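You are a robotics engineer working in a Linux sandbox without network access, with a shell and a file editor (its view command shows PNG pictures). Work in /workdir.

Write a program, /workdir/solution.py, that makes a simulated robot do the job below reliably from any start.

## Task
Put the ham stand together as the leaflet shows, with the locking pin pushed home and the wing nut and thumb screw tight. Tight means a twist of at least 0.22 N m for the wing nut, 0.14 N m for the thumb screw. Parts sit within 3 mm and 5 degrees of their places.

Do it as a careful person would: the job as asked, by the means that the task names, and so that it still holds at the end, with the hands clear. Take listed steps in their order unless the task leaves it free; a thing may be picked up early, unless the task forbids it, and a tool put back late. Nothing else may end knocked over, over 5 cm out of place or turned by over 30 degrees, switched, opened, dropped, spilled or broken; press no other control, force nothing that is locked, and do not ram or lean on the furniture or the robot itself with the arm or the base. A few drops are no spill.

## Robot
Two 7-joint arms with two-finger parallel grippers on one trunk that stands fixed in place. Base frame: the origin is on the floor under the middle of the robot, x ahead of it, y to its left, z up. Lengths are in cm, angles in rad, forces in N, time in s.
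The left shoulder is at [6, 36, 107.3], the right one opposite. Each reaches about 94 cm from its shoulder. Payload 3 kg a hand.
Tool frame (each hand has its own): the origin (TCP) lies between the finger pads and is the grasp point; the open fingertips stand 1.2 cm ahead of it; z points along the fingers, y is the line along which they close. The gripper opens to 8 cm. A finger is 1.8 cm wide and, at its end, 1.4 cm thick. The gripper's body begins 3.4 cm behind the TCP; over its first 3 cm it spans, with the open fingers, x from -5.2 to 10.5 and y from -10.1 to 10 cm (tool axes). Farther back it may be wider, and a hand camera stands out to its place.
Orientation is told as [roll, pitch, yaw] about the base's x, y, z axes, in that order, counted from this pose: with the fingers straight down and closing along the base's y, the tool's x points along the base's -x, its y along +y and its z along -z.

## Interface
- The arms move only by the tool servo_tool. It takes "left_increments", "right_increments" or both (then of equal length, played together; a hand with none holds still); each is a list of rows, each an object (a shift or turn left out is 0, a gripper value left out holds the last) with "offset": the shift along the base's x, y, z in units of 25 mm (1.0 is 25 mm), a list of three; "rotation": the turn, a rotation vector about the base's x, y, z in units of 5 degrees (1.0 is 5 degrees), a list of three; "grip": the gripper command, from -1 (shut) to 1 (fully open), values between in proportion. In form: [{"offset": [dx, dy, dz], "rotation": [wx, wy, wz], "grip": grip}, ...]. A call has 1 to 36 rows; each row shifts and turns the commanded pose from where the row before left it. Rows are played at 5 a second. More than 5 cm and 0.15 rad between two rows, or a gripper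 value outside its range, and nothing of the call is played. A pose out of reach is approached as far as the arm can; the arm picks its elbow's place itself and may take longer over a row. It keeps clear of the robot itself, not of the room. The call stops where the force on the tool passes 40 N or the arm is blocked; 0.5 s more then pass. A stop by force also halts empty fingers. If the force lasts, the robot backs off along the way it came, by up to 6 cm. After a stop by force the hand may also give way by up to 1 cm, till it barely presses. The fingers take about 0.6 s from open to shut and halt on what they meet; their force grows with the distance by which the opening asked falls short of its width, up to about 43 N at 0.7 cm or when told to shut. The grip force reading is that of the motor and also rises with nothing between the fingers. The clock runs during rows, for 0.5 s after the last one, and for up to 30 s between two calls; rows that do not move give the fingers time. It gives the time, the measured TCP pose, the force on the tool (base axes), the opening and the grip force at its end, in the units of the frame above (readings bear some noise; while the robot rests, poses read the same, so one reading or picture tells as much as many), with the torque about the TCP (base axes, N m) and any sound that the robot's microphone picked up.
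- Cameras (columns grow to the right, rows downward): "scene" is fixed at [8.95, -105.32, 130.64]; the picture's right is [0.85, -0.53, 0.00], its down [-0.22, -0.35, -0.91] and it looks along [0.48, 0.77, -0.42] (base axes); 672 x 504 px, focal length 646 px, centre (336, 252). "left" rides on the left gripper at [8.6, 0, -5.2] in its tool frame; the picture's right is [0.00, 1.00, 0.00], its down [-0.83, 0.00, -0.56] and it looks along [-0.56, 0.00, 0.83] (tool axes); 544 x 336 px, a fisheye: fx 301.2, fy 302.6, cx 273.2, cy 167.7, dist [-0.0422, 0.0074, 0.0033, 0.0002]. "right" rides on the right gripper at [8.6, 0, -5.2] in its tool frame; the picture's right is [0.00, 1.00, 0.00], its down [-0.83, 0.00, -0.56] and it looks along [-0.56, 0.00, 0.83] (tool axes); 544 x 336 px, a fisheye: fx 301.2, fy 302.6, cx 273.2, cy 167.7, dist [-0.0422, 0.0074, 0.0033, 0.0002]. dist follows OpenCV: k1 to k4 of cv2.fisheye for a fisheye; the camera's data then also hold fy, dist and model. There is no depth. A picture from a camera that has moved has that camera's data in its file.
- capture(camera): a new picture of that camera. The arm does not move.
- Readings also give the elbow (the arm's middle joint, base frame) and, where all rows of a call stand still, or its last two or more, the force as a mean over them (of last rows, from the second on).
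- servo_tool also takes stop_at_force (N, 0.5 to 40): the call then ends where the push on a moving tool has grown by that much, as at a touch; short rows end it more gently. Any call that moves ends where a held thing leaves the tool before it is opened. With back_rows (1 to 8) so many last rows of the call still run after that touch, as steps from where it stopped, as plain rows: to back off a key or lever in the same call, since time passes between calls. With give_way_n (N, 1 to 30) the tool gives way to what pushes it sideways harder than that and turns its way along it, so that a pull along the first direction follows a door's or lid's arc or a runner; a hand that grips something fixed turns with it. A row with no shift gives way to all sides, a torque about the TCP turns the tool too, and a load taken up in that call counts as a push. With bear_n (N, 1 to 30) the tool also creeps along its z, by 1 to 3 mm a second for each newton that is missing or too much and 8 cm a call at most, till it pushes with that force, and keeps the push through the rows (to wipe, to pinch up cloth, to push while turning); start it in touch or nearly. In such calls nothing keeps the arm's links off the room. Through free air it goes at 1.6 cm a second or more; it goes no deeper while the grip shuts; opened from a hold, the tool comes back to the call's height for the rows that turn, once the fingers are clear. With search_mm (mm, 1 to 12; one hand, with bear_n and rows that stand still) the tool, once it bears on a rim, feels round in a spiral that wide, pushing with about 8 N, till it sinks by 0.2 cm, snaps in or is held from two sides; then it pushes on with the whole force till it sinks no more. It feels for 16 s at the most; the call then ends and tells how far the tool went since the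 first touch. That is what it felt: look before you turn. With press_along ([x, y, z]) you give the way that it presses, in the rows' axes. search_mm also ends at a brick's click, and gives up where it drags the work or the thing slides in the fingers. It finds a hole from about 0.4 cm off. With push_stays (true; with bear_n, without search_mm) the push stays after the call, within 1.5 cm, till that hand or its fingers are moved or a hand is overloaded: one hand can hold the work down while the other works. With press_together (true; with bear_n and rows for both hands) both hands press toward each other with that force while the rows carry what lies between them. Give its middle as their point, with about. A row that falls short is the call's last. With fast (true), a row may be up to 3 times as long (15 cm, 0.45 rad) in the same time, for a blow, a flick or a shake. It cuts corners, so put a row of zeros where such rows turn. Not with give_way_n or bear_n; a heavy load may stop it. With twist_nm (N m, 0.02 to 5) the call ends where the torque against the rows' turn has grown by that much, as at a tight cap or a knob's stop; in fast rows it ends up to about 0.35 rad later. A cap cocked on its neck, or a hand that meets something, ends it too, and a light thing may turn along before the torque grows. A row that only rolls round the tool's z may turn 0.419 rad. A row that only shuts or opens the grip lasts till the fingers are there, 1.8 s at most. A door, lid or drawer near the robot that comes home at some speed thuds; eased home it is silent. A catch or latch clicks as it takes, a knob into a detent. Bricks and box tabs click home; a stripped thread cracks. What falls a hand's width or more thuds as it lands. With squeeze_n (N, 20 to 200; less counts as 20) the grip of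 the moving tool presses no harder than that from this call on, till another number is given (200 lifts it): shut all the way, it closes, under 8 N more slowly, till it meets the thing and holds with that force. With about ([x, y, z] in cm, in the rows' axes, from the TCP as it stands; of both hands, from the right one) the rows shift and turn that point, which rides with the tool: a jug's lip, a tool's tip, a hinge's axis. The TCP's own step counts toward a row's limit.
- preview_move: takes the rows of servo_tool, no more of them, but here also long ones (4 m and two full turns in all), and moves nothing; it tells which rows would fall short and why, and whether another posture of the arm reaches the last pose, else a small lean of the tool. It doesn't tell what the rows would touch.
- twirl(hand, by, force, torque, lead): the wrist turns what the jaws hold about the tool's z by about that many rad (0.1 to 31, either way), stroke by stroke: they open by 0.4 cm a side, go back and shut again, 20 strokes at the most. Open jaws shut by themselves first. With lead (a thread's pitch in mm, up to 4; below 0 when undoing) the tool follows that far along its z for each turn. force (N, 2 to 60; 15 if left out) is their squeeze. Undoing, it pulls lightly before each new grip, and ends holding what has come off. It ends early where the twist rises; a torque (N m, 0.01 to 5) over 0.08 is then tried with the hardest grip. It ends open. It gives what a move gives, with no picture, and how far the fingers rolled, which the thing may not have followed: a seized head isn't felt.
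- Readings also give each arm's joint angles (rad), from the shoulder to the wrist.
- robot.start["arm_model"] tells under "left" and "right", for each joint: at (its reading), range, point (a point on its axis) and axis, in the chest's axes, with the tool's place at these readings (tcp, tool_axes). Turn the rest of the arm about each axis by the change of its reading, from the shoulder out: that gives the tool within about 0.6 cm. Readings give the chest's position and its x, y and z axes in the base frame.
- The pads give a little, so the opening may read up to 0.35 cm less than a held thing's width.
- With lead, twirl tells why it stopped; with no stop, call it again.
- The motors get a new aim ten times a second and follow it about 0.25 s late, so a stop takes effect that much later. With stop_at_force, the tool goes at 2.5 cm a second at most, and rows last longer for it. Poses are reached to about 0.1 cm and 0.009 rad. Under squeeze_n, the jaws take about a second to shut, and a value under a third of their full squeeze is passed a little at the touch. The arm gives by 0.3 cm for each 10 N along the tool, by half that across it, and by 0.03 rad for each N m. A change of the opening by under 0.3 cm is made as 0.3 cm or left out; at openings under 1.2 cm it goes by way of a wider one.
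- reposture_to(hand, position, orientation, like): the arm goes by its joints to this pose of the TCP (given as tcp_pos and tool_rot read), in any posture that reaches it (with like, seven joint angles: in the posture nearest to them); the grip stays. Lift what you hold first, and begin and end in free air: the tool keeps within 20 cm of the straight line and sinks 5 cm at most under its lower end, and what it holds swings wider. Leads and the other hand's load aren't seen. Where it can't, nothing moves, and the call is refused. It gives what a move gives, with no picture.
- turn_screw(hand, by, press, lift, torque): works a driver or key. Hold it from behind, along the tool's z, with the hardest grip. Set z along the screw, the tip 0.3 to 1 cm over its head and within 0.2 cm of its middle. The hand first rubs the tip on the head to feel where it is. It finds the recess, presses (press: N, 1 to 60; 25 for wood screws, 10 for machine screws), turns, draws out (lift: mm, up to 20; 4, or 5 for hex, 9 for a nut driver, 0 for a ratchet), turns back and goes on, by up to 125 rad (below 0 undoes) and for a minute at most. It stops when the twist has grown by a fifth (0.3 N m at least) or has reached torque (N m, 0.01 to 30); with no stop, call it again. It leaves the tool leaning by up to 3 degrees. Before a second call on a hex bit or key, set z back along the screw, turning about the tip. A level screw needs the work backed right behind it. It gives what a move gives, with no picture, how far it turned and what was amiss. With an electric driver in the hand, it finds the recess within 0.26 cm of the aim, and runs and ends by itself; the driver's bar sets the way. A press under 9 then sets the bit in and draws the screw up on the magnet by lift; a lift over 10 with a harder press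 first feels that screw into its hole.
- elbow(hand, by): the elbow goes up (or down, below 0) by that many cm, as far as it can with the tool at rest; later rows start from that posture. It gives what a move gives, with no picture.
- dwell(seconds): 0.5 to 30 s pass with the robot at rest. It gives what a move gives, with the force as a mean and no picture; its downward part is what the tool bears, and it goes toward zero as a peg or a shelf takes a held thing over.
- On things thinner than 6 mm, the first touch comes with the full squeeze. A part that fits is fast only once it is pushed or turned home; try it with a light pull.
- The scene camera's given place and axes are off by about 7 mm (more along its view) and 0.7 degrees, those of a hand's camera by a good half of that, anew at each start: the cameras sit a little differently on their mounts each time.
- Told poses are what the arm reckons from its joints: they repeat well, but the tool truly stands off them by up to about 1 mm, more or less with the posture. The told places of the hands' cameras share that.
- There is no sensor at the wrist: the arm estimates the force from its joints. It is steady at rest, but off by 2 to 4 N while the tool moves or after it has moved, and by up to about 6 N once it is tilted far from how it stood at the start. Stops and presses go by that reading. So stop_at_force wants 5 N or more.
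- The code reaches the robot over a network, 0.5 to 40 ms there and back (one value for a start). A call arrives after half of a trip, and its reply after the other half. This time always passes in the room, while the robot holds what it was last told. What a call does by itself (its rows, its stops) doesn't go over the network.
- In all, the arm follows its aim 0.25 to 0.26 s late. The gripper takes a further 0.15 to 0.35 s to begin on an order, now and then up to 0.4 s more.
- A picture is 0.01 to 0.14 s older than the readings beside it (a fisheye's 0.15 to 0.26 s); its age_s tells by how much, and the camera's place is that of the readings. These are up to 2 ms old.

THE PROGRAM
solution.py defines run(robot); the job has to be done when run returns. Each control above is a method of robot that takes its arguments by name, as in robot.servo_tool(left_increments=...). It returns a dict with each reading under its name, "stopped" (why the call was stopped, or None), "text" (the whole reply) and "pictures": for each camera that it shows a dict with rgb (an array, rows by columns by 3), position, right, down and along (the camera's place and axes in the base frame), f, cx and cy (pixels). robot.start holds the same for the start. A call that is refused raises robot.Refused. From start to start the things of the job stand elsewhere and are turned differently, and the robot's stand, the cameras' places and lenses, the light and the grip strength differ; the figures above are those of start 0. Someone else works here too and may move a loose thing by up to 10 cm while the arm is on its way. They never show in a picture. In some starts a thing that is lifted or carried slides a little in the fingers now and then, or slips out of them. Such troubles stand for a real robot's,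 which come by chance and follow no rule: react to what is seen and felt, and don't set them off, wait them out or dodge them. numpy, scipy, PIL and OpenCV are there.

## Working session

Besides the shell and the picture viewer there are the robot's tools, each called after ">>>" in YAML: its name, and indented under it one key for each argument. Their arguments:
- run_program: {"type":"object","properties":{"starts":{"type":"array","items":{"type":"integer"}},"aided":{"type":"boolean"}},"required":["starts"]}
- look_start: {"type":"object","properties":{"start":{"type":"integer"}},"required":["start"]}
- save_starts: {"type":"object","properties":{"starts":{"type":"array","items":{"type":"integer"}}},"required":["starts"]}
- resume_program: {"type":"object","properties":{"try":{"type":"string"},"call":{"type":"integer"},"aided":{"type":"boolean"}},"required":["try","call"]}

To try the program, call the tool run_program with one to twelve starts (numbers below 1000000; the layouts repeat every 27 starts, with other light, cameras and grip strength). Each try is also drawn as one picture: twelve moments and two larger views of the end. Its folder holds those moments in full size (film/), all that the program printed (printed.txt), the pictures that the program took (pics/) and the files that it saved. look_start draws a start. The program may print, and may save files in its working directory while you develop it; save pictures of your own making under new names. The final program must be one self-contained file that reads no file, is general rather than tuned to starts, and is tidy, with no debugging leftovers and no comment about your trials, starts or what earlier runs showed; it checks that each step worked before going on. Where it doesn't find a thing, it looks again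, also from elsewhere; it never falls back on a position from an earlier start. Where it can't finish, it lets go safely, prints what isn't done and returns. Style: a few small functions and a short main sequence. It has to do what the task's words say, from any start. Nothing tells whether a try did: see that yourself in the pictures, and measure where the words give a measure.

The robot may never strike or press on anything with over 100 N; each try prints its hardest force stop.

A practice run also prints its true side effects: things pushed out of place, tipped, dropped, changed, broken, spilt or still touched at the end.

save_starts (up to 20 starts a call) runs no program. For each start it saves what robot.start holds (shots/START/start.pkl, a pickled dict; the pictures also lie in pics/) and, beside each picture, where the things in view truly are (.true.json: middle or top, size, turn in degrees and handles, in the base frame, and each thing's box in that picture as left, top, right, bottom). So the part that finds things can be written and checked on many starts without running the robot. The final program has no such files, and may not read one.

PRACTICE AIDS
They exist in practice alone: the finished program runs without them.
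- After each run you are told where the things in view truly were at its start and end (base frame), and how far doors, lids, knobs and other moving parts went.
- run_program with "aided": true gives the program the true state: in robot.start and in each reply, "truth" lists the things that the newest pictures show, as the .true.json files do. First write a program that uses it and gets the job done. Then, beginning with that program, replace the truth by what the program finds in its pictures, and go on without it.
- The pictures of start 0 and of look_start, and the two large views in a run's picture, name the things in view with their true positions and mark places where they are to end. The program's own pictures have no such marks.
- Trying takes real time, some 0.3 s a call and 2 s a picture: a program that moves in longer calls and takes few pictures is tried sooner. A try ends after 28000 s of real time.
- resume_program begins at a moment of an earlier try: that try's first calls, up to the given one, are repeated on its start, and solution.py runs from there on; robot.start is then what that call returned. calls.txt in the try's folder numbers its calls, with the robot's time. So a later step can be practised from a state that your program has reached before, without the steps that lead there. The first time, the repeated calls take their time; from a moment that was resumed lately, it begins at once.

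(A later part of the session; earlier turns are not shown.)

```bash
cd /workdir; sed -n 330,380p src/h_job.py; cat src/g_steps.py
```

```text
    """After trouble: frees the hands and draws them back."""
    for arm in sorted(bench.arms, key=lambda arm: bool(arm.held)):
        with contextlib.suppress(Trouble, arm.robot.Refused):
            if arm.held and not seated(bench, arm.held, max(0, arm.held.shape.stroke - 1)):
                shed(bench, arm)
        arm.held = None
        if arm.tool[2, 3] < TABLE + 34:
            arm.grip(opening(arm.tool, arm.width, bench.known.values()))
            arm.move(arm.tool @ shift(z=-3.5), step=.7, stop_at_force=15)
    bench.park_both()


def install(bench, name):
    STEPS.get(LEAFLET[name][0], stand_in)(bench, bench.things[name])
    bench.done.append(name)
    for arm in bench.arms:
        arm.shunned.clear()


def work(bench, doubted):
    """Looks at everything and does what is left; tells whether nothing was."""
    take_stock(bench, doubted)
    left, path = bench.to_do(), base_path(bench)
    if path:
        return slide_base(bench, path)
    for name in left:
        if cornered(bench, bench.things[name]):
            return shove_board(bench)
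        install(bench, name)
    return not left


def run(robot):
    bench, rounds, doubted = Bench(robot), collections.Counter(), None
    while rounds[len(bench.done)] < ATTEMPTS:
        rounds[len(bench.done)] += 1
        try:
            if work(bench, doubted):
                break
            doubted = None
        except (Trouble, robot.Refused) as trouble:
            print('Trouble:', trouble)
            doubted = next(iter(bench.to_do()), None)
            let_go(bench)
    bench.park_both()
    print('Not done: ' + ', '.join(bench.to_do()) if bench.to_do() else 'The ham stand is together.')


# ---------------------------------------------------------------- carrying

def opening(tool, width, things):
    """The opening of the jaws round a width that leaves most room on both sides of the fingers."""
    def tightness(wide):
        rooms = [clearance(carry(tool, hand_points(wide))[None], [thing], far=1.)[0] for thing in things] + [(wide - width) / 2 - .1]
        return np.exp(-np.array(rooms) / .15).sum() - wide / 100

    return min(np.minimum(8, width + np.array([.6, .8, 1.1, 1.5, 2])), key=tightness)


def level(part):
    """Of the like poses of a lying round part, takes the one whose line of closing is level."""
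    axis = part.pose[:3, 2]
    if part.shape.fold == ROUND and abs(axis[2]) < .95:
        across = unit(np.cross(Z, axis))
        part.pose = pose(part.pose[:3, 3], np.c_[np.cross(across, axis), across, axis])


def seize(bench, arm, part, grasp):
    """Shuts the jaws on a part, after a look at it from close by."""
    arm.aim = part
    arm.shunned.append(part.pose @ grasp.tool)
    things = bench.obstacles(arm)
    arm.grip(opening(part.pose @ grasp.tool, grasp.width, things))
    arm.travel(part.pose @ grasp.tool @ shift(z=-grasp.back), things)
    bench.check(arm, part, on_top(.25, np.degrees(.25 / part.shape.radius)))
    tool = part.pose @ grasp.tool
    bench.approach(arm, tool @ shift(z=-grasp.back))
    arm.move(tool @ shift(z=-2), step=.7)
    arm.move(tool, step=.5, stop_at_force=10)
    if apart(arm.tool, tool)[0] > .5:
        raise Trouble('the hand met something on its way to the ' + part.name)
    arm.settle(tool)
    arm.move(tool @ shift(z=grasp.sink))
    if arm.grip(0, squeeze_n=200) or abs(arm.width + .08 - grasp.width) > .4:
        raise Trouble('the jaws missed the ' + part.name)


def take(bench, leg, part):
    """Takes hold of a part by the grasp of a leg."""
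    arm, grasp = leg.arm, leg.grasp
    bench.park(bench.other(arm))
    if arm.swung > 1:
        bench.park(arm)
    part.pose = visit(arm, part.shape, leg.source, [grasp], bench.obstacles(arm, part))[1][0]
    seize(bench, arm, part, grasp)
    arm.held, arm.hold, arm.leg = part, inv(arm.tool) @ part.pose, leg._replace(source=Stop(part.pose, LIFT), grasp=righted(grasp))
    arm.hold[1, 3] -= (arm.hold @ grasp.tool)[1, 3]
    arm.hold = turn(X, grasp.skew) @ arm.hold


def refit_held(bench, arm, views):
    """Refits the held part; it has slid in the jaws only if it then agrees clearly better with the pictures."""
    shown = sum(view.outline(arm.held, bench.things.values())[3].sum() for view in views)
    best, = bench.measure({arm.held: in_hand(arm, .3)}, views)
    for loose in () if arm.leg.grasp.blind else (1.2, 4):
        least = max(SEEN, best + .05 + 8 / (shown + 1))
        score, = bench.measure({arm.held: in_hand(arm, loose)}, views, least)
        best = score if score >= least else best


def pick(bench, leg, part):
    take(bench, leg, part)
    leg.arm.move(shift(*leg.source.way) @ leg.arm.tool, step=.7)
    refit_held(bench, leg.arm, [View(leg.arm)])


def withdraw(bench, arm, part):
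    """Opens the jaws and draws the hand back from a part."""
    arm.held = None
    arm.grip(opening(arm.tool, arm.width + .1, bench.obstacles(arm)))
    points = carry(inv(arm.tool) @ part.pose, part.shape.skin)
    arm.move(arm.tool @ shift(z=min(-3.5, points[abs(points[:, 0]) < 2.2, 2].min(initial=0) - 2.5)), step=1)


def align(bench, arm, receiver, place, way):
    """Moves the held part to a way before a place on a receiver, by the look of both; tells that place.

    If the way is level, the other hand's camera looks on from the side, where it has room.
    """
    part, watchers = arm.held, [arm]
    if abs(unit(way)[2]) < .5:
        with contextlib.suppress(NoWay):
            watchers.append(bench.look(bench.other(arm), part.pose[:3, 3], 18, side=8 * receiver.pose[:3, 0] + 4 * unit(way)).arm)
    for least in (FAINT, 0):
        views = [View(watcher) for watcher in watchers]
        refit_held(bench, arm, views)
        steep = max(.1, -views[0].camera[2, 2])
        if bench.measure({receiver: steep * in_place(receiver)}, views)[0] < least:
            raise Trouble('the %s is not where it was' % receiver.name)
        bench.approach(arm, shift(*way) @ receiver.pose @ place @ inv(arm.hold), step=.5)
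    return receiver.pose @ place


def hover(bench, arm, stop, receiver, over):
    """Brings the held part so far over a stop and tells where it is to go."""
    place = inv(receiver.pose) @ visit(arm, arm.held.shape, stop, [arm.leg.grasp], bench.obstacles(arm))[1][0]
    bench.travel(arm, shift(*stop.way) @ receiver.pose @ place @ inv(arm.hold))
    return align(bench, arm, receiver, place, unit(stop.way) * (over + .3))


def lower(arm, goal, over):
    """Lowers the held part to a pose, feeling round if it lands on a rim; once it is well in, it may fall the rest of the way."""
    def height():
        return (arm.held.pose - goal)[2, 3]

    arm.settle(shift(z=over + .2) @ goal @ inv(arm.hold))
    if arm.move(shift(z=-.1) @ goal @ inv(arm.hold), step=.2, stop_at_force=6):
        arm.bear(-Z, 5)
        if height() > max(.15, over - .5):
            arm.bear(-Z, 6, rows=2, search_mm=3)
        if height() > .3:
            arm.move(shift(z=-.1 - height()) @ arm.tool, step=.2, stop_at_force=8)
    if height() > max(.45, .6 * over):
        arm.move(shift(z=over + 1 - height()) @ arm.tool, step=.4)
        raise Trouble('the %s does not go down' % arm.held.name)
    arm.held.pose = goal


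def put_down(bench, arm, stop):
    """Leaves the held part at a stop on the board, the base or the table, and sees how it has come to rest."""
    part = arm.held
    top = min((bench.things[name] for name in ('board', 'base')), key=lambda top: clearance(stop.pose[None, None, :3, 3], [top], far=50.))
    if part.name in HOLDERS and apart(stop.pose, top.pose @ HOLDERS[part.name])[0] < .5:
        lower(arm, hover(bench, arm, stop, top, part.shape.stroke), part.shape.stroke)
    else:
        goal = hover(bench, arm, stop, top, .6)
        arm.move(shift(z=-.1) @ goal @ inv(arm.hold), step=.2, stop_at_force=6)
        part.pose = goal
    withdraw(bench, arm, part)
    if bench.measure({part: spread((.2, .2, .1), np.degrees(.2 / part.shape.radius))}, [View(arm)])[0] < SEEN + .04:
        locate(bench, part, [], [part.pose])


def stops_for(bench, part):
    """Where a part can wait."""
    board, base = bench.things['board'], bench.things['base']
    tops = [(board, [(x, y, 1.4) for x in (-14, -7, 0, 7, 14) for y in (-11, -4, 3)]),
            (base, [(x, y, 2.8) for x in (-18, -8, 0, 8) for y in (-5.6, 5.6)] + [(0, 0, 2.32), (8, 0, 2.8)])]
    return waysides(part.shape, tops, bench.obstacles(None, part))


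def move_aside(bench, part, suits):
    """Takes a loose part to a stop far from the base where it suits; tells whether there is one."""
    level(part)
    for stop in sorted(stops_for(bench, part), key=lambda stop: -apart(stop.pose, bench.things['base'].pose)[0]):
        leg = plan(bench.arms, part.shape, Stop(part.pose, LIFT), stop, [], bench.obstacles(None, part), bench.arms)
        if leg.cost < 15 and suits(Thing(part.name, part.shape, stop.pose)):
            pick(bench, leg, part)
            put_down(bench, leg.arm, stop)
            return True
    return False


def make_room(bench, part, target, leg_for, limit):
    """Moves a loose neighbour away if a part can then be carried at a cost under a limit; tells whether it did."""
    def suits(ghost):
        return clearance(points, [ghost], far=9.)[0] > 8 and leg_for(rest + [ghost]).cost < limit

    points = np.vstack([carry(at, part.shape.skin) for at in (part.pose, target.pose)])[None]
    loose = [bench.things[name] for name in bench.to_do() if name != part.name]
    for other in sorted(loose, key=lambda other: clearance(points, [other], far=30.))[:3]:
        rest = [thing for thing in bench.obstacles(None, part) if thing is not other]
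        if leg_for(rest).cost < limit and move_aside(bench, other, suits):
            return True
    return False


def fetch(bench, part, target, hands):
    """Gets a part into one of the hands by a grasp that suits its target, with stops on the way if need be; tells the arm."""
    def leg_for(things):
        return plan(bench.arms, part.shape, Stop(part.pose, LIFT), target, stops_for(bench, part), things, hands)

    for _ in range(5):
        level(part)
        leg = leg_for(bench.obstacles(None, part))
        if leg.cost > 25 and make_room(bench, part, target, leg_for, leg.cost - 12):
            continue
        if not leg.arm:
            raise Trouble('there is no way to grasp the %s and carry it to its place' % part.name)
        pick(bench, leg, part)
        if leg.target is target:
            return leg.arm
        put_down(bench, leg.arm, leg.target)
    raise Trouble('the %s gets no nearer to its place' % part.name)
```

```bash
cd /workdir; cat src/f_bench.py
```

```text
# ---------------------------------------------------------------- the bench

TABLE = 80.
DOWN = turn(Y, 180)


def on_top(cm=.3, degrees=3.):
    return spread((cm, cm, .03), (.1, .1, degrees))


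def in_place(thing):
    """The spread of something that should have stayed where it was seen."""
    return spread((.1, .1, .04), .4) if thing.name in LEAFLET else on_top(.1, .4)


def in_hand(arm, loose=1.):
    small = loose * (arm.held.shape.radius < 3)
    return spread((.15 * loose, .03, .1 * loose), (.5 + 3 * small, 3 * (loose + small), 1 + small), arm.tool)


class Bench:
    """The two arms and all that is known to stand before them."""

    def __init__(self, robot):
        self.arms = [Arm(robot, side) for side in ('left', 'right')]
        self.things, self.known, self.done, self.missing = {}, {}, [], []
        self.rounds, self.first, self.slides = itertools.count(), None, 0

    def to_do(self):
        return [name for name in LEAFLET if name not in self.done]

    def other(self, arm):
        return self.arms[arm is self.arms[0]]

    def fences(self, part=None):
        """The table, and the room to keep out of: behind and beside the work, and where a missing part may be."""
        board, base = self.first = self.first or (self.things['board'].pose, self.things['base'].pose)
        back, end = 14.7, carry(inv(board), base[:3, 3])[0] + 23.4 + 8 * abs(board[:3, 1] @ base[:3, 0])
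        if part:
            back = max(back, carry(inv(board) @ part.pose, part.shape.corners)[:, 1].max() + 1.5)
        bodies = [box(-80, 120, -45, 80, -30, 0), box(-60, 100, 40, 80, 0, 50), box(-60, -25, -12, 80, 0, 21),
                  prism(0, -60, 100, (back, 0), (back, 3.8), (back + 1.7, 5.4), (80, 5.4), (80, 0)),
                  prism(0, end, 120, (-14, 0), (0, 26.7), (80, 26.7), (80, 0))]
        if self.missing:
            bodies.append(box(-24, 22, -16, 20, 0, 1.4 + max(LEAFLET[name][0].high[2] for name in self.missing)))
        return [Thing('fence', Solid([body]), board) for body in bodies]

    def obstacles(self, arm=None, part=None):
        """All that is in an arm's way, but for the part it works on."""
        things = [thing for thing in (self.known | self.things).values() if thing is not part and not (arm and thing is arm.held)]
        return things + self.fences(part or arm and arm.aim) + ([self.other(arm).body()] if arm else [])

    def travel(self, arm, to):
        arm.travel(to, self.obstacles(arm))

    def approach(self, arm, to, **options):
        """A straight move to a pose near by, if the arm has room there."""
        if arm.room(arm.chain.solve(to[None], arm.joints, pull=0)[0], self.obstacles(arm), to[None])[0] < -.4:
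            raise Trouble('the %s arm has no room' % arm.side)
        arm.move(to, **options)

    def park(self, arm):
        """Takes an arm out of the way, and there brings its elbow back up if it has swung out."""
        rest = shift(36, -52 * arm.chain.mirror, 116) @ DOWN
        if apart(arm.tool, rest)[0] > 2:
            self.travel(arm, rest)
        if arm.swung > .6 and not arm.held:
            with contextlib.suppress(arm.robot.Refused):
                like = arm.chain.solve(rest[None])[0][0]
                arm.note(arm.robot.reposture_to(hand=arm.side, position=list(rest[:3, 3]), orientation=[0, 0, 0], like=list(like)))

    def park_both(self):
        """Parks the arms as far as they find a way, first the one that has come farther across."""
        for arm in 2 * sorted(self.arms, key=lambda arm: -arm.chain.mirror * arm.tool[1, 3]):
            with contextlib.suppress(Trouble, KeyError):
                self.park(arm)

    def measure(self, loose, views, least=UNSEEN + .02):
        """Fits things to pictures and tells how well each agrees; one that scores too little keeps its pose."""
        others, poses = list(self.things.values()), [thing.pose for thing in loose]
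        for thing in loose:
            rough_fit(thing, loose[thing], views, others)
        scores = fit(loose, views, others)
        for thing, score, before in zip(loose, scores, poses):
            thing.pose = thing.pose if score >= least else before
            for part in others:
                if part.name in self.done and thing.name in ('base', LEAFLET[part.name][1]):
                    part.pose = thing.pose @ inv(before) @ part.pose
        for arm in self.arms:
            if arm.held in loose:
                arm.hold = inv(arm.tool) @ arm.held.pose
        return scores

    def look(self, arm, point, distance, unlike=(), side=Z):
        """Takes a picture of a point from a free place on one side of it, unlike the places of some earlier pictures."""
        if not self.other(arm).held:
            self.park(self.other(arm))
        turns = [turn(Z, yaw) @ turn(Y, -pitch) @ DOWN for yaw in range(0, 360, 20) for pitch in (-30, -15, 0, 15, 30)]
        aims = np.array([(0, -.1, 1), (0, -.12, 1.2), (0, -.14, 1.4), (-.5, -.14, 1.4), (.5, -.14, 1.4)]) * distance
        tools = np.array([shift(*point - carry(at @ arm.mount, aim)) @ at for at in turns for aim in aims])
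        eyes, things = (tools @ arm.mount)[:, :3, 3], self.obstacles(arm)
        q, costs = arm.chain.solve(tools)
        costs += .3 * abs(q - arm.joints).sum(1) + 3 * (np.linalg.norm(side) - unit(eyes - point) @ side)
        costs += np.tile(np.linalg.norm(aims, axis=1) + abs(aims[:, 0]), len(turns)) * 4 / distance
        for view in unlike:
            costs += 2 * np.exp(-(np.array([apart(view.tool, at)[1] for at in tools]) / 50) ** 2)
            costs += 2 * np.exp(-(np.linalg.norm(eyes - view.camera[:3, 3], axis=1) / (.4 * distance)) ** 2)
        good = np.flatnonzero(np.isfinite(costs))
        room = arm.room(q[good], things, tools[good]) if len(good) else good
        costs[good] += np.where(room > MARGIN, 10 * (2.5 - room).clip(0), np.inf)
        costs[clearance(np.linspace(point + 4 * unit(eyes - point), eyes, 30, axis=1), [*self.things.values(), things[-1]]) < .5] = np.inf
        for k in np.argsort(costs)[:np.isfinite(costs).sum()][:20:5]:
            with contextlib.suppress(NoWay):
                arm.travel(tools[k], things)
                return View(arm)
        raise NoWay('the %s arm finds no place to look from' % arm.side)

    def check(self, arm, thing, loose):
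        """Refits a thing from where an arm stands; if it is too faint from there, from farther off.  The dark screw may stay faint."""
        here, least = arm.tool, UNSEEN - .1 * (thing.shape is SCREW)
        if self.measure({thing: loose}, [View(arm)])[0] < least:
            if self.measure({thing: loose}, self.looks(thing.middle, (16 + thing.shape.radius,) * 2, arm))[0] < least + .02:
                raise Trouble('the %s is not where it was' % thing.name)
            self.travel(arm, here)

    def looks(self, point, distances, arm=None):
        """Pictures of a point from different sides."""
        views = []
        for distance in distances:
            views.append(self.look(arm or self.arms[int(point[1] < 0)], point, distance, views))
        return views


def place_of(bench, part):
    _, receiver, place = LEAFLET[part.name]
    return bench.things[receiver].pose @ place


def like_place(bench, part):
    """The place of a round part on its receiver, turned as the part is."""
    return LEAFLET[part.name][2] @ turn(Z, heading(inv(place_of(bench, part)) @ part.pose))


def offset(bench, part):
    """How far a part is out of its place along its way in and across it, and by how many degrees it is turned."""
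    off, kind = inv(place_of(bench, part)) @ part.pose, part.shape
    if kind.fold == ROUND or kind is NUT:
        off = off @ turn(Z, -heading(off))
    return off[2, 3], np.hypot(*off[:2, 3]), min(apart(off, like)[1] for like in turns(kind.fold))


def seated(bench, part, out=0.):
    """Whether a part is in its place, or no farther than so much from it on its way in."""
    height, aside, angle = offset(bench, part)
    height += (part.shape is DISH) * np.radians(angle) * 4
    return -.45 < height < .25 + out and aside < .25 + out / 10 and angle < 4 + np.degrees(.1 / part.shape.radius) + 4 * out


# ---------------------------------------------------------------- finding things

def grid(centre, reach, step):
    """Spots on the table round a point."""
    spots = np.mgrid[-reach:reach:step, -reach:reach:step, :1].reshape(3, -1).T + (step / 2, step / 2, 0)
    return spots[np.linalg.norm(spots, axis=1) < reach] + (*centre[:2], TABLE)


def resting_spots(bench, centre, reach, step):
    """Where a part may rest near a point and within reach: on the table, the board or the base, or on the crockery behind them."""
    spots, tops = grid(centre, reach, step), [bench.things['board'], bench.things['base']]
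    spots = spots[np.min([np.linalg.norm((spots - arm.chain.points[0])[:, :2], axis=1) for arm in bench.arms], 0) < 94]
    bodies = [(top.pose, body.hull) for top in tops for body in top.shape.bodies]
    outside = np.array([np.maximum(local - hull.max_bound, hull.min_bound - local)[:, :2].max(1)
                        for at, hull in bodies for local in [carry(inv(at), spots)]])
    back = carry(inv(tops[0].pose), spots)[:, 1]
    levels = [(0, (outside.min(0) > -1.5) & (back > -16.5)), (3.7, back > 18)]
    levels += [(hull.max_bound[2], out < (1.5 if hull.min_bound[2] == 0 else .5)) for (_, hull), out in zip(bodies, outside)]
    return np.vstack([spots[where] + height * Z for height, where in levels])


def guesses(bench, thing, poses, spots, step, views):
    """Poses of a thing that the pictures speak for, each after its score; the best comes first."""
    others, found = [other for other in bench.things.values() if other is not thing], []
    for view in views:
        view.discount(others)
    for thing.pose in search(thing.shape, poses, spots, step, views, 6):
        score, = bench.measure({thing: spread(.7 * step, np.degrees(step / thing.shape.radius))}, views, 0)
        if clearance(carry(thing.pose, thing.shape.corners)[None], others)[0] > -.5:
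            found.append((score, thing.pose))
    for view in views:
        view.discount([])
    return sorted(found, key=first_of, reverse=True)


def calibrate(bench, views):
    """Fits the cameras' mounts along with all that has been found."""
    loose = {thing: spread(.1, 1) if thing.name in LEAFLET else on_top(.5, 2) for thing in bench.things.values()}
    return fit(loose, views, list(loose), (14, 10, 7, 5, 3, 2, 1.5, 1.5)[4 * (len(loose) > 2):], calibrate=True)


def find_tops(bench, old):
    """Finds the board and the base, first from afar, and tells the pictures that it took."""
    table = Thing('table', Solid([box(48, 150, -100, 100, 0, TABLE + 24)]), np.eye(4))
    aside = 3 * np.sin(2 * next(bench.rounds))
    for arm in bench.arms:
        arm.travel(shift(44, aside - 24 * arm.chain.mirror, TABLE + 40) @ DOWN, [table, bench.other(arm).body(), *old.values()])
    views, found = [View(arm) for arm in bench.arms], {}
    for name, shape, yaws in (('board', BOARD, range(-135, -44, 3)), ('base', BASE, range(0, 360, 3))):
        top = Thing(name, shape, None)
        best = guesses(bench, top, [turn(Z, yaw) for yaw in yaws], grid((70, 0), 42, 1.2), 1.2, views)
        if not best or best[0][0] < FAINT:
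            raise Trouble('the %s is not in sight' % name)
        top.pose = flat(best[0][1], TABLE)
        found[name] = top
    bench.things.update(found)
    for name, (kind, receiver, place) in LEAFLET.items():
        if name in bench.done:
            spin = heading(inv(old[receiver].pose) @ old[name].pose) * (kind is NUT)
            bench.things[name] = Thing(name, kind, bench.things[receiver].pose @ place @ turn(Z, spin))
    for arm, top in zip(bench.arms, found.values()):
        views += bench.looks(top.middle, (27,) * 4, arm)
    if bench.done:
        bench.measure({found['base']: on_top(1, 2)}, views)
    if calibrate(bench, views)[:2].min() < SEEN:
        raise Trouble('the board and the base are not clear in the pictures')
    return views


def confirm(bench, part, poses, views):
    """Whether the pictures show a part in one of some likely poses."""
    for part.pose in poses:
        if bench.measure({part: spread((.15, .15, .05), 1.5)}, views)[0] > SEEN + .04:
            return True
    return False


def scrutinize(bench, part, at, step):
    """Looks closely where a part may be: the best score, which counts for less among the crockery, its pose and the pictures."""
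    kind, part.pose = part.shape, at
    try:
        views = bench.looks(part.middle, (12 + 1.5 * kind.radius,) * 3)
    except Trouble:
        return 0, at, []
    spots = resting_spots(bench, part.middle, max(2.4, 1.1 * kind.radius), step)
    found = [(bench.measure({part: spread(step, np.degrees(step / kind.radius))}, views, 0)[0], part.pose)]
    found += guesses(bench, part, kind.headings(kind.leans, min(20, np.degrees(step / kind.radius))), spots, step, views)
    score, at = max(found, key=first_of)
    return score - .08 * (carry(inv(bench.first[0]) @ at, kind.middle)[1] > 18), at, views


def locate(bench, part, views, last):
    """Finds a part where it was last, or near there, or else anywhere in some pictures; tells those that it took of it."""
    kind, step = part.shape, min(1.2, part.shape.radius / 4.5)
    tried = [scrutinize(bench, part, at, .8 * step) for at in last]
    areas = [(close, carry(at, kind.middle), 12, 3) for at, (_, _, close) in zip(last, tried)]
    for pictures, centre, reach, most in areas + [(views, carry(bench.things['board'].pose, (10, 4, 0)), 38 + 20 * len(last), 7)]:
        spots, found = resting_spots(bench, centre, reach, step), []
        for rest in kind.rests:
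            if pictures and all(guess[0] < SURE for guess in tried + found):
                found += guesses(bench, part, kind.headings([rest], np.degrees(step / kind.radius)), spots, step, pictures)
        for _, at in sorted(found, key=first_of, reverse=True):
            if len(tried) < most and all(score < SURE and np.linalg.norm(carry(at - other, kind.middle)) > 1.2 for score, other, _ in tried):
                tried.append(scrutinize(bench, part, at, .8 * step))
    score, at, close = max(tried, key=first_of, default=(0, None, None))
    if score < (SEEN + .02 if kind.radius < 3 else SURE - .02):
        part.pose = next(iter(last), None)
        raise Trouble('the %s is not in sight' % part.name)
    part.pose = at
    return close


def review(bench, views):
    """Looks closely at the newest part of the stand, and strikes off one that is no longer in its place, unless a later one locks it there."""
    newest = bench.things[bench.done[-1] if bench.done else 'base']
    views = views + bench.looks(newest.middle, (17, 17), bench.arms[1])
    scores = dict(zip(bench.things, calibrate(bench, views)))
    for name in list(bench.done):
        locked = name in ('upright', 'collar', 'washer') and max(bench.done, key=list(LEAFLET).index) != name
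        if not locked and (scores[name] < FAINT or not seated(bench, bench.things[name])):
            bench.done.remove(name)
            raise Trouble('the %s is out of its place' % name)


def take_stock(bench, doubted):
    """Finds everything anew; a doubted part is not expected where it was."""
    old, bench.things = bench.known | bench.things, {}
    bench.known, bench.missing = old, sorted(bench.to_do(), key=lambda name: -LEAFLET[name][0].high[2])
    views = find_tops(bench, old)
    board = bench.things['board'].pose
    for name in list(bench.missing):
        part, likely = Thing(name, LEAFLET[name][0], None), [board @ HOLDERS[name]] if name in HOLDERS else []
        if name in old and name != doubted:
            likely += [old[name].pose, board @ inv(old['board'].pose) @ old[name].pose]
        if confirm(bench, part, likely, views[2:]):
            bench.things[name] = part
            bench.missing.remove(name)
    while bench.missing:
        part = Thing(bench.missing[0], LEAFLET[bench.missing[0]][0], None)
        views += locate(bench, part, views[:10], [old[part.name].pose] if part.name in old else [])
        bench.things[bench.missing.pop(0)] = part
    review(bench, views)
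```

```bash
cd /workdir; cat src/b_parts.py src/e_plan.py
```

```text
# ---------------------------------------------------------------- the hand

HAND = [np.vstack([box(-1.9, 1.9, -10.2, 10.2, -3.5, -3.4), box(-3.1, 3.1, -10.2, 10.2, -10, -7.5)]),
        box(-5.4, -3, -1.5, 1.5, -8.6, -4.8), box(7.3, 11, -1.5, 1.5, -8.4, -4.7),
        prism(1, -1.2, 1.2, (3, -10.3), (3, -8.3), (8, -6.3), (8, -8.3))]
FINGER = [box(-.9, .9, 0, 1.4, -.45, 1.25), prism(0, -1, 1, (.3, -.45), (1.4, -.45), (2.6, -2.2), (2.6, -3.4), (.8, -3.4))]
HAND_SOLID, FINGER_SOLID = Solid(HAND), Solid(FINGER)
HAND_SKIN = np.vstack([skin(body, 1.2) for body in HAND])
FINGER_SKIN = np.vstack([skin(body, .5) for body in FINGER])


def fingers(width):
    return [turn(Z, side) @ shift(y=width / 2) for side in (0, 180)]


def hand_points(width):
    return np.vstack([HAND_SKIN] + [carry(finger, FINGER_SKIN) for finger in fingers(width)])


# ---------------------------------------------------------------- the parts

ROUND = 12
SLACK = .8


class Kind(Shape):
    """A part that goes home along its own -z by a stroke and looks alike after one of so many folds about z.

    A pinch is where the jaws can take it: a point, the line of closing, the width there and a cost;
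    a low one may also be taken so far aside, with the pads' corners.  The fingers sink a little deeper into a shallow grasp.
    A rest is a turn after which it lies still on a level top; a small part may also lean in any way.
    The first so many rests are steady enough to put it down in.  A plain part shows nothing but its rim.
    """

    def __init__(self, bodies, hollows=(), fold=1, stroke=0., pinches=(), rests=((X, 0),), steady=1, step=.2, plain=False):
        super().__init__(bodies, hollows, step)
        self.fold, self.stroke, self.steady = fold, stroke, steady
        self.sharp &= not plain
        self.skin = np.vstack([skin(body, .8) for body in bodies])
        self.grasps = [grasp for pinch in pinches for grasp in self.grasps_at(*pinch)]
        self.rests = self.leans = [self.lowered(*rest) for rest in rests]
        if self.radius < 4.8 and len(rests) > 1:
            self.leans = [self.lowered(X, tilt, spin) for tilt in range(0, 181, 20)
                          for spin in range(0, 360 // fold if tilt % 180 else 1, 30)]

    def grasps_at(self, at, across, width, cost, aside=0.):
        """Tool poses all round a pinch at which the hand stays clear of the rest of the part."""
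        points, across = hand_points(width + SLACK), unit(np.array(across))
        places = [(aside, .95), (-aside, .95)] if aside else [(0, .4), (0, .7), (0, .95)][:3 - (0 < abs(across[1]) < .3)]
        for side, angle, (x, lead) in itertools.product((1, -1), range(0, 360, 15), places):
            ahead = turn(across, angle)[:3, :3] @ unit(np.cross(across, np.cross(across, Y if across[2] > .8 else Z)))
            tool = pose(at, np.c_[np.cross(side * across, ahead), side * across, ahead]) @ shift(x, 0, -lead)
            held = carry(inv(tool), self.skin)
            if (self.fold % 2 or across[2] or side > 0) and min(self.depth(carry(tool, points)).min(), HAND_SOLID.depth(held).min()) > .1:
                back = max(3.5, 2.5 - held[abs(held[:, 0]) < 2.2, 2].min())
                yield Grasp(tool, width, back, cost + 2 * lead ** 2, .2 * (lead > .9 and self.radius < 3))

    def lowered(self, axis, tilt, spin=0):
        """The part spun about its z and then tilted, on a level top, with its middle over the origin."""
        at = turn(axis, tilt) @ turn(Z, spin)
        return shift(*-carry(at, self.middle)[:2], -carry(at, self.corners)[:, 2].min()) @ at

    def headings(self, rests, degrees):
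        """The rests, turned in steps to every heading that looks different."""
        poses = []
        for rest in rests:
            arc = 360 / self.fold if abs(rest[2, 2]) > .99 else 360
            count = 1 if arc == 360 / ROUND else int(np.ceil(arc / degrees))
            poses += [turn(Z, yaw) @ rest for yaw in np.arange(count) * arc / count]
        return poses


Grasp = collections.namedtuple('Grasp', 'tool width back cost sink skew blind', defaults=(0, 0, False))
RING = shift(3.05, 0, 3.72) @ turn(Y, 90)
WING = np.array([(.7, .25), (1.6, .47), (1.96, 1.38), (1.84, 2.28), (1.33, 2.28), (.7, 1.24)])


def tray(x, y, r, z):
    """A flat rectangle with rounded corners."""
    return np.vstack([lathe((r, z), at=shift(a * (x - r), b * (y - r)), n=16) for a in (1, -1) for b in (1, -1)])


BLOCK = Kind([prism(0, -3, 3, (-1.18, 0), (1.41, 0), (1.41, 1.2), (-.38, 4.53), (-1.18, 4.53)), box(-2.48, 2.48, -.69, .69, -1.55, 0)],
             stroke=1.65, pinches=[((0, -.6, 3.7), X, 6, .3), ((0, -.4, 3), X, 6, 0), ((0, -.1, 1.8), X, 6, 0), ((0, .115, .5), Y, 2.6, 1.5)],
             rests=[(X, 0), (X, 90), (X, -118.2), (Y, 90), (Y, -90)], steady=5)
SPIKE = Kind([lathe((.54, 0), (.54, 1.6)), lathe((1.19, 1.6), (1.19, 2.8), (.5, 3.1)), lathe((.5, 3.1), (.15, 4.6))],
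             fold=ROUND, stroke=1.6, pinches=[((0, 0, 2.55), Y, 2.36, 0)], rests=[(X, 0), (X, 68)], step=.15)
DISH = Kind([np.vstack([tray(5.48, 3.48, .75, 2), tray(5.35, 3.35, .65, 0)])], [np.vstack([tray(5.38, 3.38, .7, 2), tray(5.08, 3.05, .45, .12)])],
            fold=2, stroke=.5, pinches=[((0, 0, 1.3), Y, 7, 0), ((3, 0, 1.3), Y, 7, .5), ((-3, 0, 1.3), Y, 7, .5)], step=.3)
UPRIGHT = Kind([box(-2.5, 2.5, -1.5, 1.5, 0, 20), prism(1, -1.5, 1.5, (2.5, 14.07), (7.2, 18.67), (7.2, 20), (2.5, 20)),
                lathe((.31, 20), (.31, 22.13), at=shift(-.6)), lathe((.2, 20), (.2, 20.95), at=shift(2))],
               [lathe((.52, -1.5), (.52, 1.5), at=shift(z=4.2) @ turn(X, 90))], stroke=6, step=.3,
               pinches=[((x, 0, z), Y, 3, 0) for x, z in ((1, 18.8), (-1, 18.8), (4, 18.8), (-1, 15), (-1, 11))]
               + [((0, 0, z), X, 5, 0) for z in (12.5, 9.5)] + [((0, 0, z), X, 5, 1) for z in (6, 2.5)],
               rests=[(X, 0), (X, 90), (X, -90), (Y, -90)], steady=3)
UPRIGHT.grasps += [Grasp(grasp.tool @ turn(X, skew), 3.1, grasp.back, grasp.cost + 5, 0, skew)
                   for grasp in UPRIGHT.grasps if grasp.tool[2, 2] < -.99 for skew in (-7, 7)]
PIN = Kind([lathe((.3, 0), (.435, .43), (.435, 5.47)), lathe((.8, 5.47), (.99, 6.3), (.99, 9.27), (.69, 9.7))],
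           fold=ROUND, stroke=5.5, pinches=[((0, 0, 6.8), Y, 1.96, 0), ((0, 0, 8.7), Y, 1.96, 1)], rests=[(X, 90)], plain=True)
COLLAR = Kind([box(-4.75, 4.75, -1.5, 1.5, 0, .4), lathe((3.31, -1.1), (3.31, 1.1), at=RING, n=48), lathe((.96, 6.8), (.96, 7.9), at=shift(3.05))],
              [lathe((.455, 0), (.455, .4), at=shift(-2.95)), lathe((.35, 0), (.35, .4), at=shift(-.35)),
               lathe((3, -1.1), (3, 1.1), at=RING, n=48), lathe((.43, 6.3), (.43, 7.9), at=shift(3.05))],
              stroke=2.13, pinches=[((3.05, 0, 6.7), X, 2.2, 0), ((3.05, 3.1, 3.72), X, 2.2, .5), ((3.05, -3.1, 3.72), X, 2.2, .5)],
              rests=[(X, 0), (X, 56.4), (X, -56.4), (Y, -132), (Y, 95)])
WASHER = Kind([lathe((1.225, 0), (1.225, .4))], [lathe((.45, 0), (.45, .4))],
              fold=ROUND, stroke=1.73, pinches=[((0, 0, .1), Y, 2.45, 0), ((0, 0, .4), Y, 2.45, 4)], step=.15)
NUT = Kind([lathe((.91, 0), (.755, 1.22))] + [prism(1, -.17, .17, *WING * (side, 1)) for side in (1, -1)], [lathe((.43, 0), (.43, 1.22))],
           fold=2, stroke=1.33, rests=[(X, 118.9), (X, 0), (X, 97, 13), (X, 97, -13)], steady=4, step=.12,
           pinches=[((0, 0, 1.6), X, 3.94, 0), ((0, 0, 1.35), X, 3.94, .1), ((0, 0, 1.38), X, 3.94, .5, .5),
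                    ((0, 0, 1.4), (1, .2, 0), 3.92, 2), ((0, 0, 1.4), (1, -.2, 0), 3.92, 2),
                    ((0, -.47, .84), (0, .483, .875), 1.9, 2), ((0, 0, .8), Z, 1.62, 2), ((.35, 0, 1), Z, 1.85, 4)])
SCREW = Kind([lathe((.37, 0), (.37, 2.42)), lathe((.79, 2.42), (.79, 2.98)), lathe((1.49, 2.98), (1.49, 4.18))],
             fold=ROUND, stroke=2.4, pinches=[((0, 0, 3.55), Y, 2.9, 0), ((0, 0, 1.3), Y, .72, 5)], rests=[(X, 68.6), (X, 180), (X, 96)], steady=2, step=.15, plain=True)
# With its knob towards the hand's camera, the screw hides its own shank and the hole that is to take it.
SCREW.grasps = [grasp._replace(blind=grasp.tool[2, :3] @ (.52, 0, .86) > -.5) for grasp in SCREW.grasps]

BASE = Shape([box(-20, 20, -7.49, 7.49, 0, 2.8), box(-17.2, -9.8, -3.125, 3.125, 2.8, 7)],
             [box(-16.17, -10.83, -1.56, 1.56, 1, 7), box(-5.63, 5.63, -3.64, 3.64, 2.32, 2.8),
              lathe((.54, -3.125), (.54, 3.125), at=shift(-13.5, 0, 5.2) @ turn(X, 90)), lathe((.65, .8), (.65, 2.8), at=shift(12.5))]
             + [box(9.94, 15.06, y - .76, y + .76, 1.1, 2.8) for y in (-4.7, 4.7)], step=.5)
BOARD = Shape([box(-17.5, 17.5, -12.5, 12.5, 0, 1.4), box(-16.1, -8.7, 5.85, 11.15, 1.4, 3.4),
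               box(13.35, 15.65, 1.85, 4.15, 1.4, 2.2), box(13.35, 15.65, -4.65, -2.35, 1.4, 2.6),
               box(9.7, 10.45, -9.85, -6.15, 1.4, 2.2), box(11.15, 11.9, -9.85, -6.15, 1.4, 2.2),
               box(3.55, 6.45, -9.95, -9.15, 1.4, 3.2), box(4.35, 5.65, -3.25, -2.35, 1.4, 3.2)],
              [box(-14.98, -9.82, 6.92, 10.08, 1.4, 3.4)]
              + [box(x - 2.53, x + 2.53, 9.15, 10.65, .5, 1.4) for x in (4.5, 12.5)], step=.5)

# Where the board's holders keep their parts.
HOLDERS = {
    'first block': shift(12.5, 9.8, 2.1), 'second block': shift(4.5, 9.8, 2.1), 'spike': shift(14.5, 3, .6),
    'upright': shift(-12.4, 8.5, 1.35), 'pin': shift(5, -1.05, 3.2) @ turn(X, 90), 'washer': shift(10.8, -8, 2.2),
    'thumb screw': shift(14.5, -3.5, .4),
}

# Name: kind, the part that takes it, and its place in that part's frame; in the leaflet's order.
LEAFLET = {
    'first block': (BLOCK, 'base', shift(12.5, -4.7, 2.83)),
    'second block': (BLOCK, 'base', shift(12.5, 4.7, 2.83) @ turn(Z, 180)),
    'spike': (SPIKE, 'base', shift(12.5, 0, 1.2)),
    'dish': (DISH, 'base', shift(0, 0, 2.32)),
    'upright': (UPRIGHT, 'base', shift(-13.5, 0, 1)),
    'pin': (PIN, 'base', shift(-13.5, 2.33, 5.2) @ turn(X, 90)),
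    'collar': (COLLAR, 'upright', shift(2.35, 0, 20)),
    'washer': (WASHER, 'upright', shift(-.6, 0, 20.4)),
    'wing nut': (NUT, 'upright', shift(-.6, 0, 20.8)),
    'thumb screw': (SCREW, 'collar', shift(3.05, 0, 5.5)),
}


# ---------------------------------------------------------------- planning

Stop = collections.namedtuple('Stop', 'pose way cost fold final', defaults=(0, None, False))
Leg = collections.namedtuple('Leg', 'cost arm grasp source target')
NO_LEG = Leg(np.inf, None, None, None, None)
LIFT = 3.5 * Z


def tool_costs(arm, tools, widths, way, things, backs=BACK):
    """The cost of bringing the open hand to each pose from so far behind, and of drawing it away along the way."""
    widths, behind = np.broadcast_to(widths, len(tools)), tools.copy()
    behind[:, :3, 3] -= np.reshape(backs, (-1, 1)) * tools[:, :3, 2]
    costs, least, tight = np.full(len(tools), np.inf), np.ones(len(tools)), np.zeros(len(tools))
    good = np.flatnonzero(tools[:, 2, 2] < .1)
    good = good[clearances(tools[good], np.vstack(HAND), things, .5) > .08]
    q = np.zeros((len(tools), 7))
    if len(good):
        q[good], costs[good] = arm.chain.solve(tools[good])
    for moved in (tools, behind, shift(*way) @ tools, tools @ shift(z=-BACK / 3), shift(*.4 * unit(way)) @ tools):
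        for width in set(widths[np.isfinite(costs)]):
            good = np.flatnonzero(np.isfinite(costs) & (widths == width))
            there, strain = arm.chain.solve(moved[good], q[good], pull=0, rounds=4)
            room = np.minimum(clearances(moved[good], hand_points(width + SLACK), things, .6),
                              clearance(arm.chain.balls(there), things, arm.chain.RADII, far=.6))
            least[good] = np.minimum(least[good], room + .4 * (moved is tools))
            tight[good] = np.maximum(tight[good], .1 - room)
            costs[good] = np.where(room > -.08, np.maximum(costs[good], strain), np.inf)
    good = np.flatnonzero(np.isfinite(costs))
    costs[good] += 3 * (clearances(shift(z=5) @ behind[good], HAND_SKIN, things, 1.) < 1)
    for tool in arm.shunned:
        costs += 8 * np.exp(-((tools - tool) ** 2 * (4, 4, 4, .05)).sum((1, 2)))
    return costs + 1.5 * (1 + tools[:, 2, 2]) + 8 * (1 - least / .6).clip(0) ** 2 + 100 * tight


def visit(arm, kind, stop, grasps, things):
    """What it costs an arm to hold a part at a stop by each grasp, in its camera's sight, and the best of the like poses of the part."""
    likes = stop.pose @ turns(stop.fold or kind.fold)
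    tools = (likes @ np.array([grasp.tool for grasp in grasps])[:, None]).reshape(-1, 4, 4)
    widths, backs = np.repeat([(grasp.width, grasp.back + .5) for grasp in grasps], len(likes), axis=0).T
    costs = tool_costs(arm, tools, widths, stop.way, things, backs)
    good, sight = np.isfinite(costs), np.linspace(arm.mount[:3, 3], (3, 0, -1.8), 8)
    for width in set(widths[good]):
        these = good & (widths == width)
        shut = clearances(tools[these], hand_points(width - .15)[len(HAND_SKIN):], [thing for thing in things if thing.shape is not kind], .1)
        costs[these] += np.where(shut < -.08, np.inf, 0)
    costs[good] += 3 * (clearances(shift(*stop.way) @ tools[good], sight, things, .7) < .7)
    costs = costs.reshape(-1, len(likes))
    return costs.min(1) + [grasp.cost + 16 * (grasp.blind and stop.final) for grasp in grasps], likes[costs.argmin(1)]


def righted(grasp):
    """A skew grasp as it is once the jaws have squared the part up."""
    return grasp._replace(tool=grasp.tool @ turn(X, -grasp.skew), skew=0) if grasp.skew else grasp


def plan(arms, kind, source, target, waysides, things, hands):
    """The first carry of the cheapest chain found that takes a part by wayside stops to a target, where one of the hands holds it."""
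    tables = collections.defaultdict(lambda: np.full(len(kind.grasps), np.nan))

    def costs(arm, stop, which):
        table = tables[arm, id(stop)]
        new = which[np.isnan(table[which])]
        if len(new):
            table[new] = visit(arm, kind, stop, [kind.grasps[k] if stop is source else righted(kind.grasps[k]) for k in new], things)[0]
        return table[which]

    def carry_by(arm, a, b):
        which = np.arange(len(kind.grasps))
        which = which[np.isfinite(costs(arm, b if b is target else a, which))]
        if not len(which):
            return NO_LEG
        total = costs(arm, a, which) + costs(arm, b, which) + b.cost
        return Leg(total.min(), arm, kind.grasps[which[total.argmin()]], a, b)

    def leg(a, b):
        return min((carry_by(arm, a, b) for arm in (hands if b is target else arms)), key=lambda option: option.cost)

    first = leg(source, target)
    best, ahead, behind = first.cost, [], []
    for count, stop in enumerate(waysides):
        if best < 6 + count / 6:
            break
        ahead.append(leg(source, stop))
        behind.append(leg(stop, target))
        if ahead[-1].cost + behind[-1].cost < best:
            best, first = ahead[-1].cost + behind[-1].cost, ahead[-1]
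    if best < np.inf:
        return first
    ahead, behind = (sorted((a for a in legs if a.cost < np.inf), key=lambda a: a.cost) for legs in (ahead, behind))
    for a, b in sorted(itertools.product(ahead, behind), key=lambda pair: pair[0].cost + pair[1].cost):
        if leg(a.target, b.source).cost < np.inf:
            return a
    return NO_LEG


def waysides(kind, tops, things):
    """Free places on level tops where a part can be put down for a new grasp; the handiest first."""
    stops = []
    for top, spots in tops:
        for spot, rest in itertools.product(spots, kind.headings(kind.rests[:kind.steady], 30)):
            at = top.pose @ shift(*spot) @ rest
            points = carry(at, kind.skin)
            feet = carry(inv(top.pose), points[points[:, 2] < points[:, 2].min() + .1]) - spot
            borne = feet[top.shape.depth(feet + spot - .2 * Z) < 0]
            steady = len(borne) == len(feet) or len(borne) > 2 and (borne.min(0)[:2] < -1.2).all() and (borne.max(0)[:2] > 1.2).all()
            if steady and clearance(points[None] + .7 * Z, things)[0] > .6:
                stops.append(Stop(at, LIFT, 2 + np.hypot(at[0, 3] - 55, at[1, 3]) / 20))
    return sorted(stops, key=lambda stop: stop.cost)
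```

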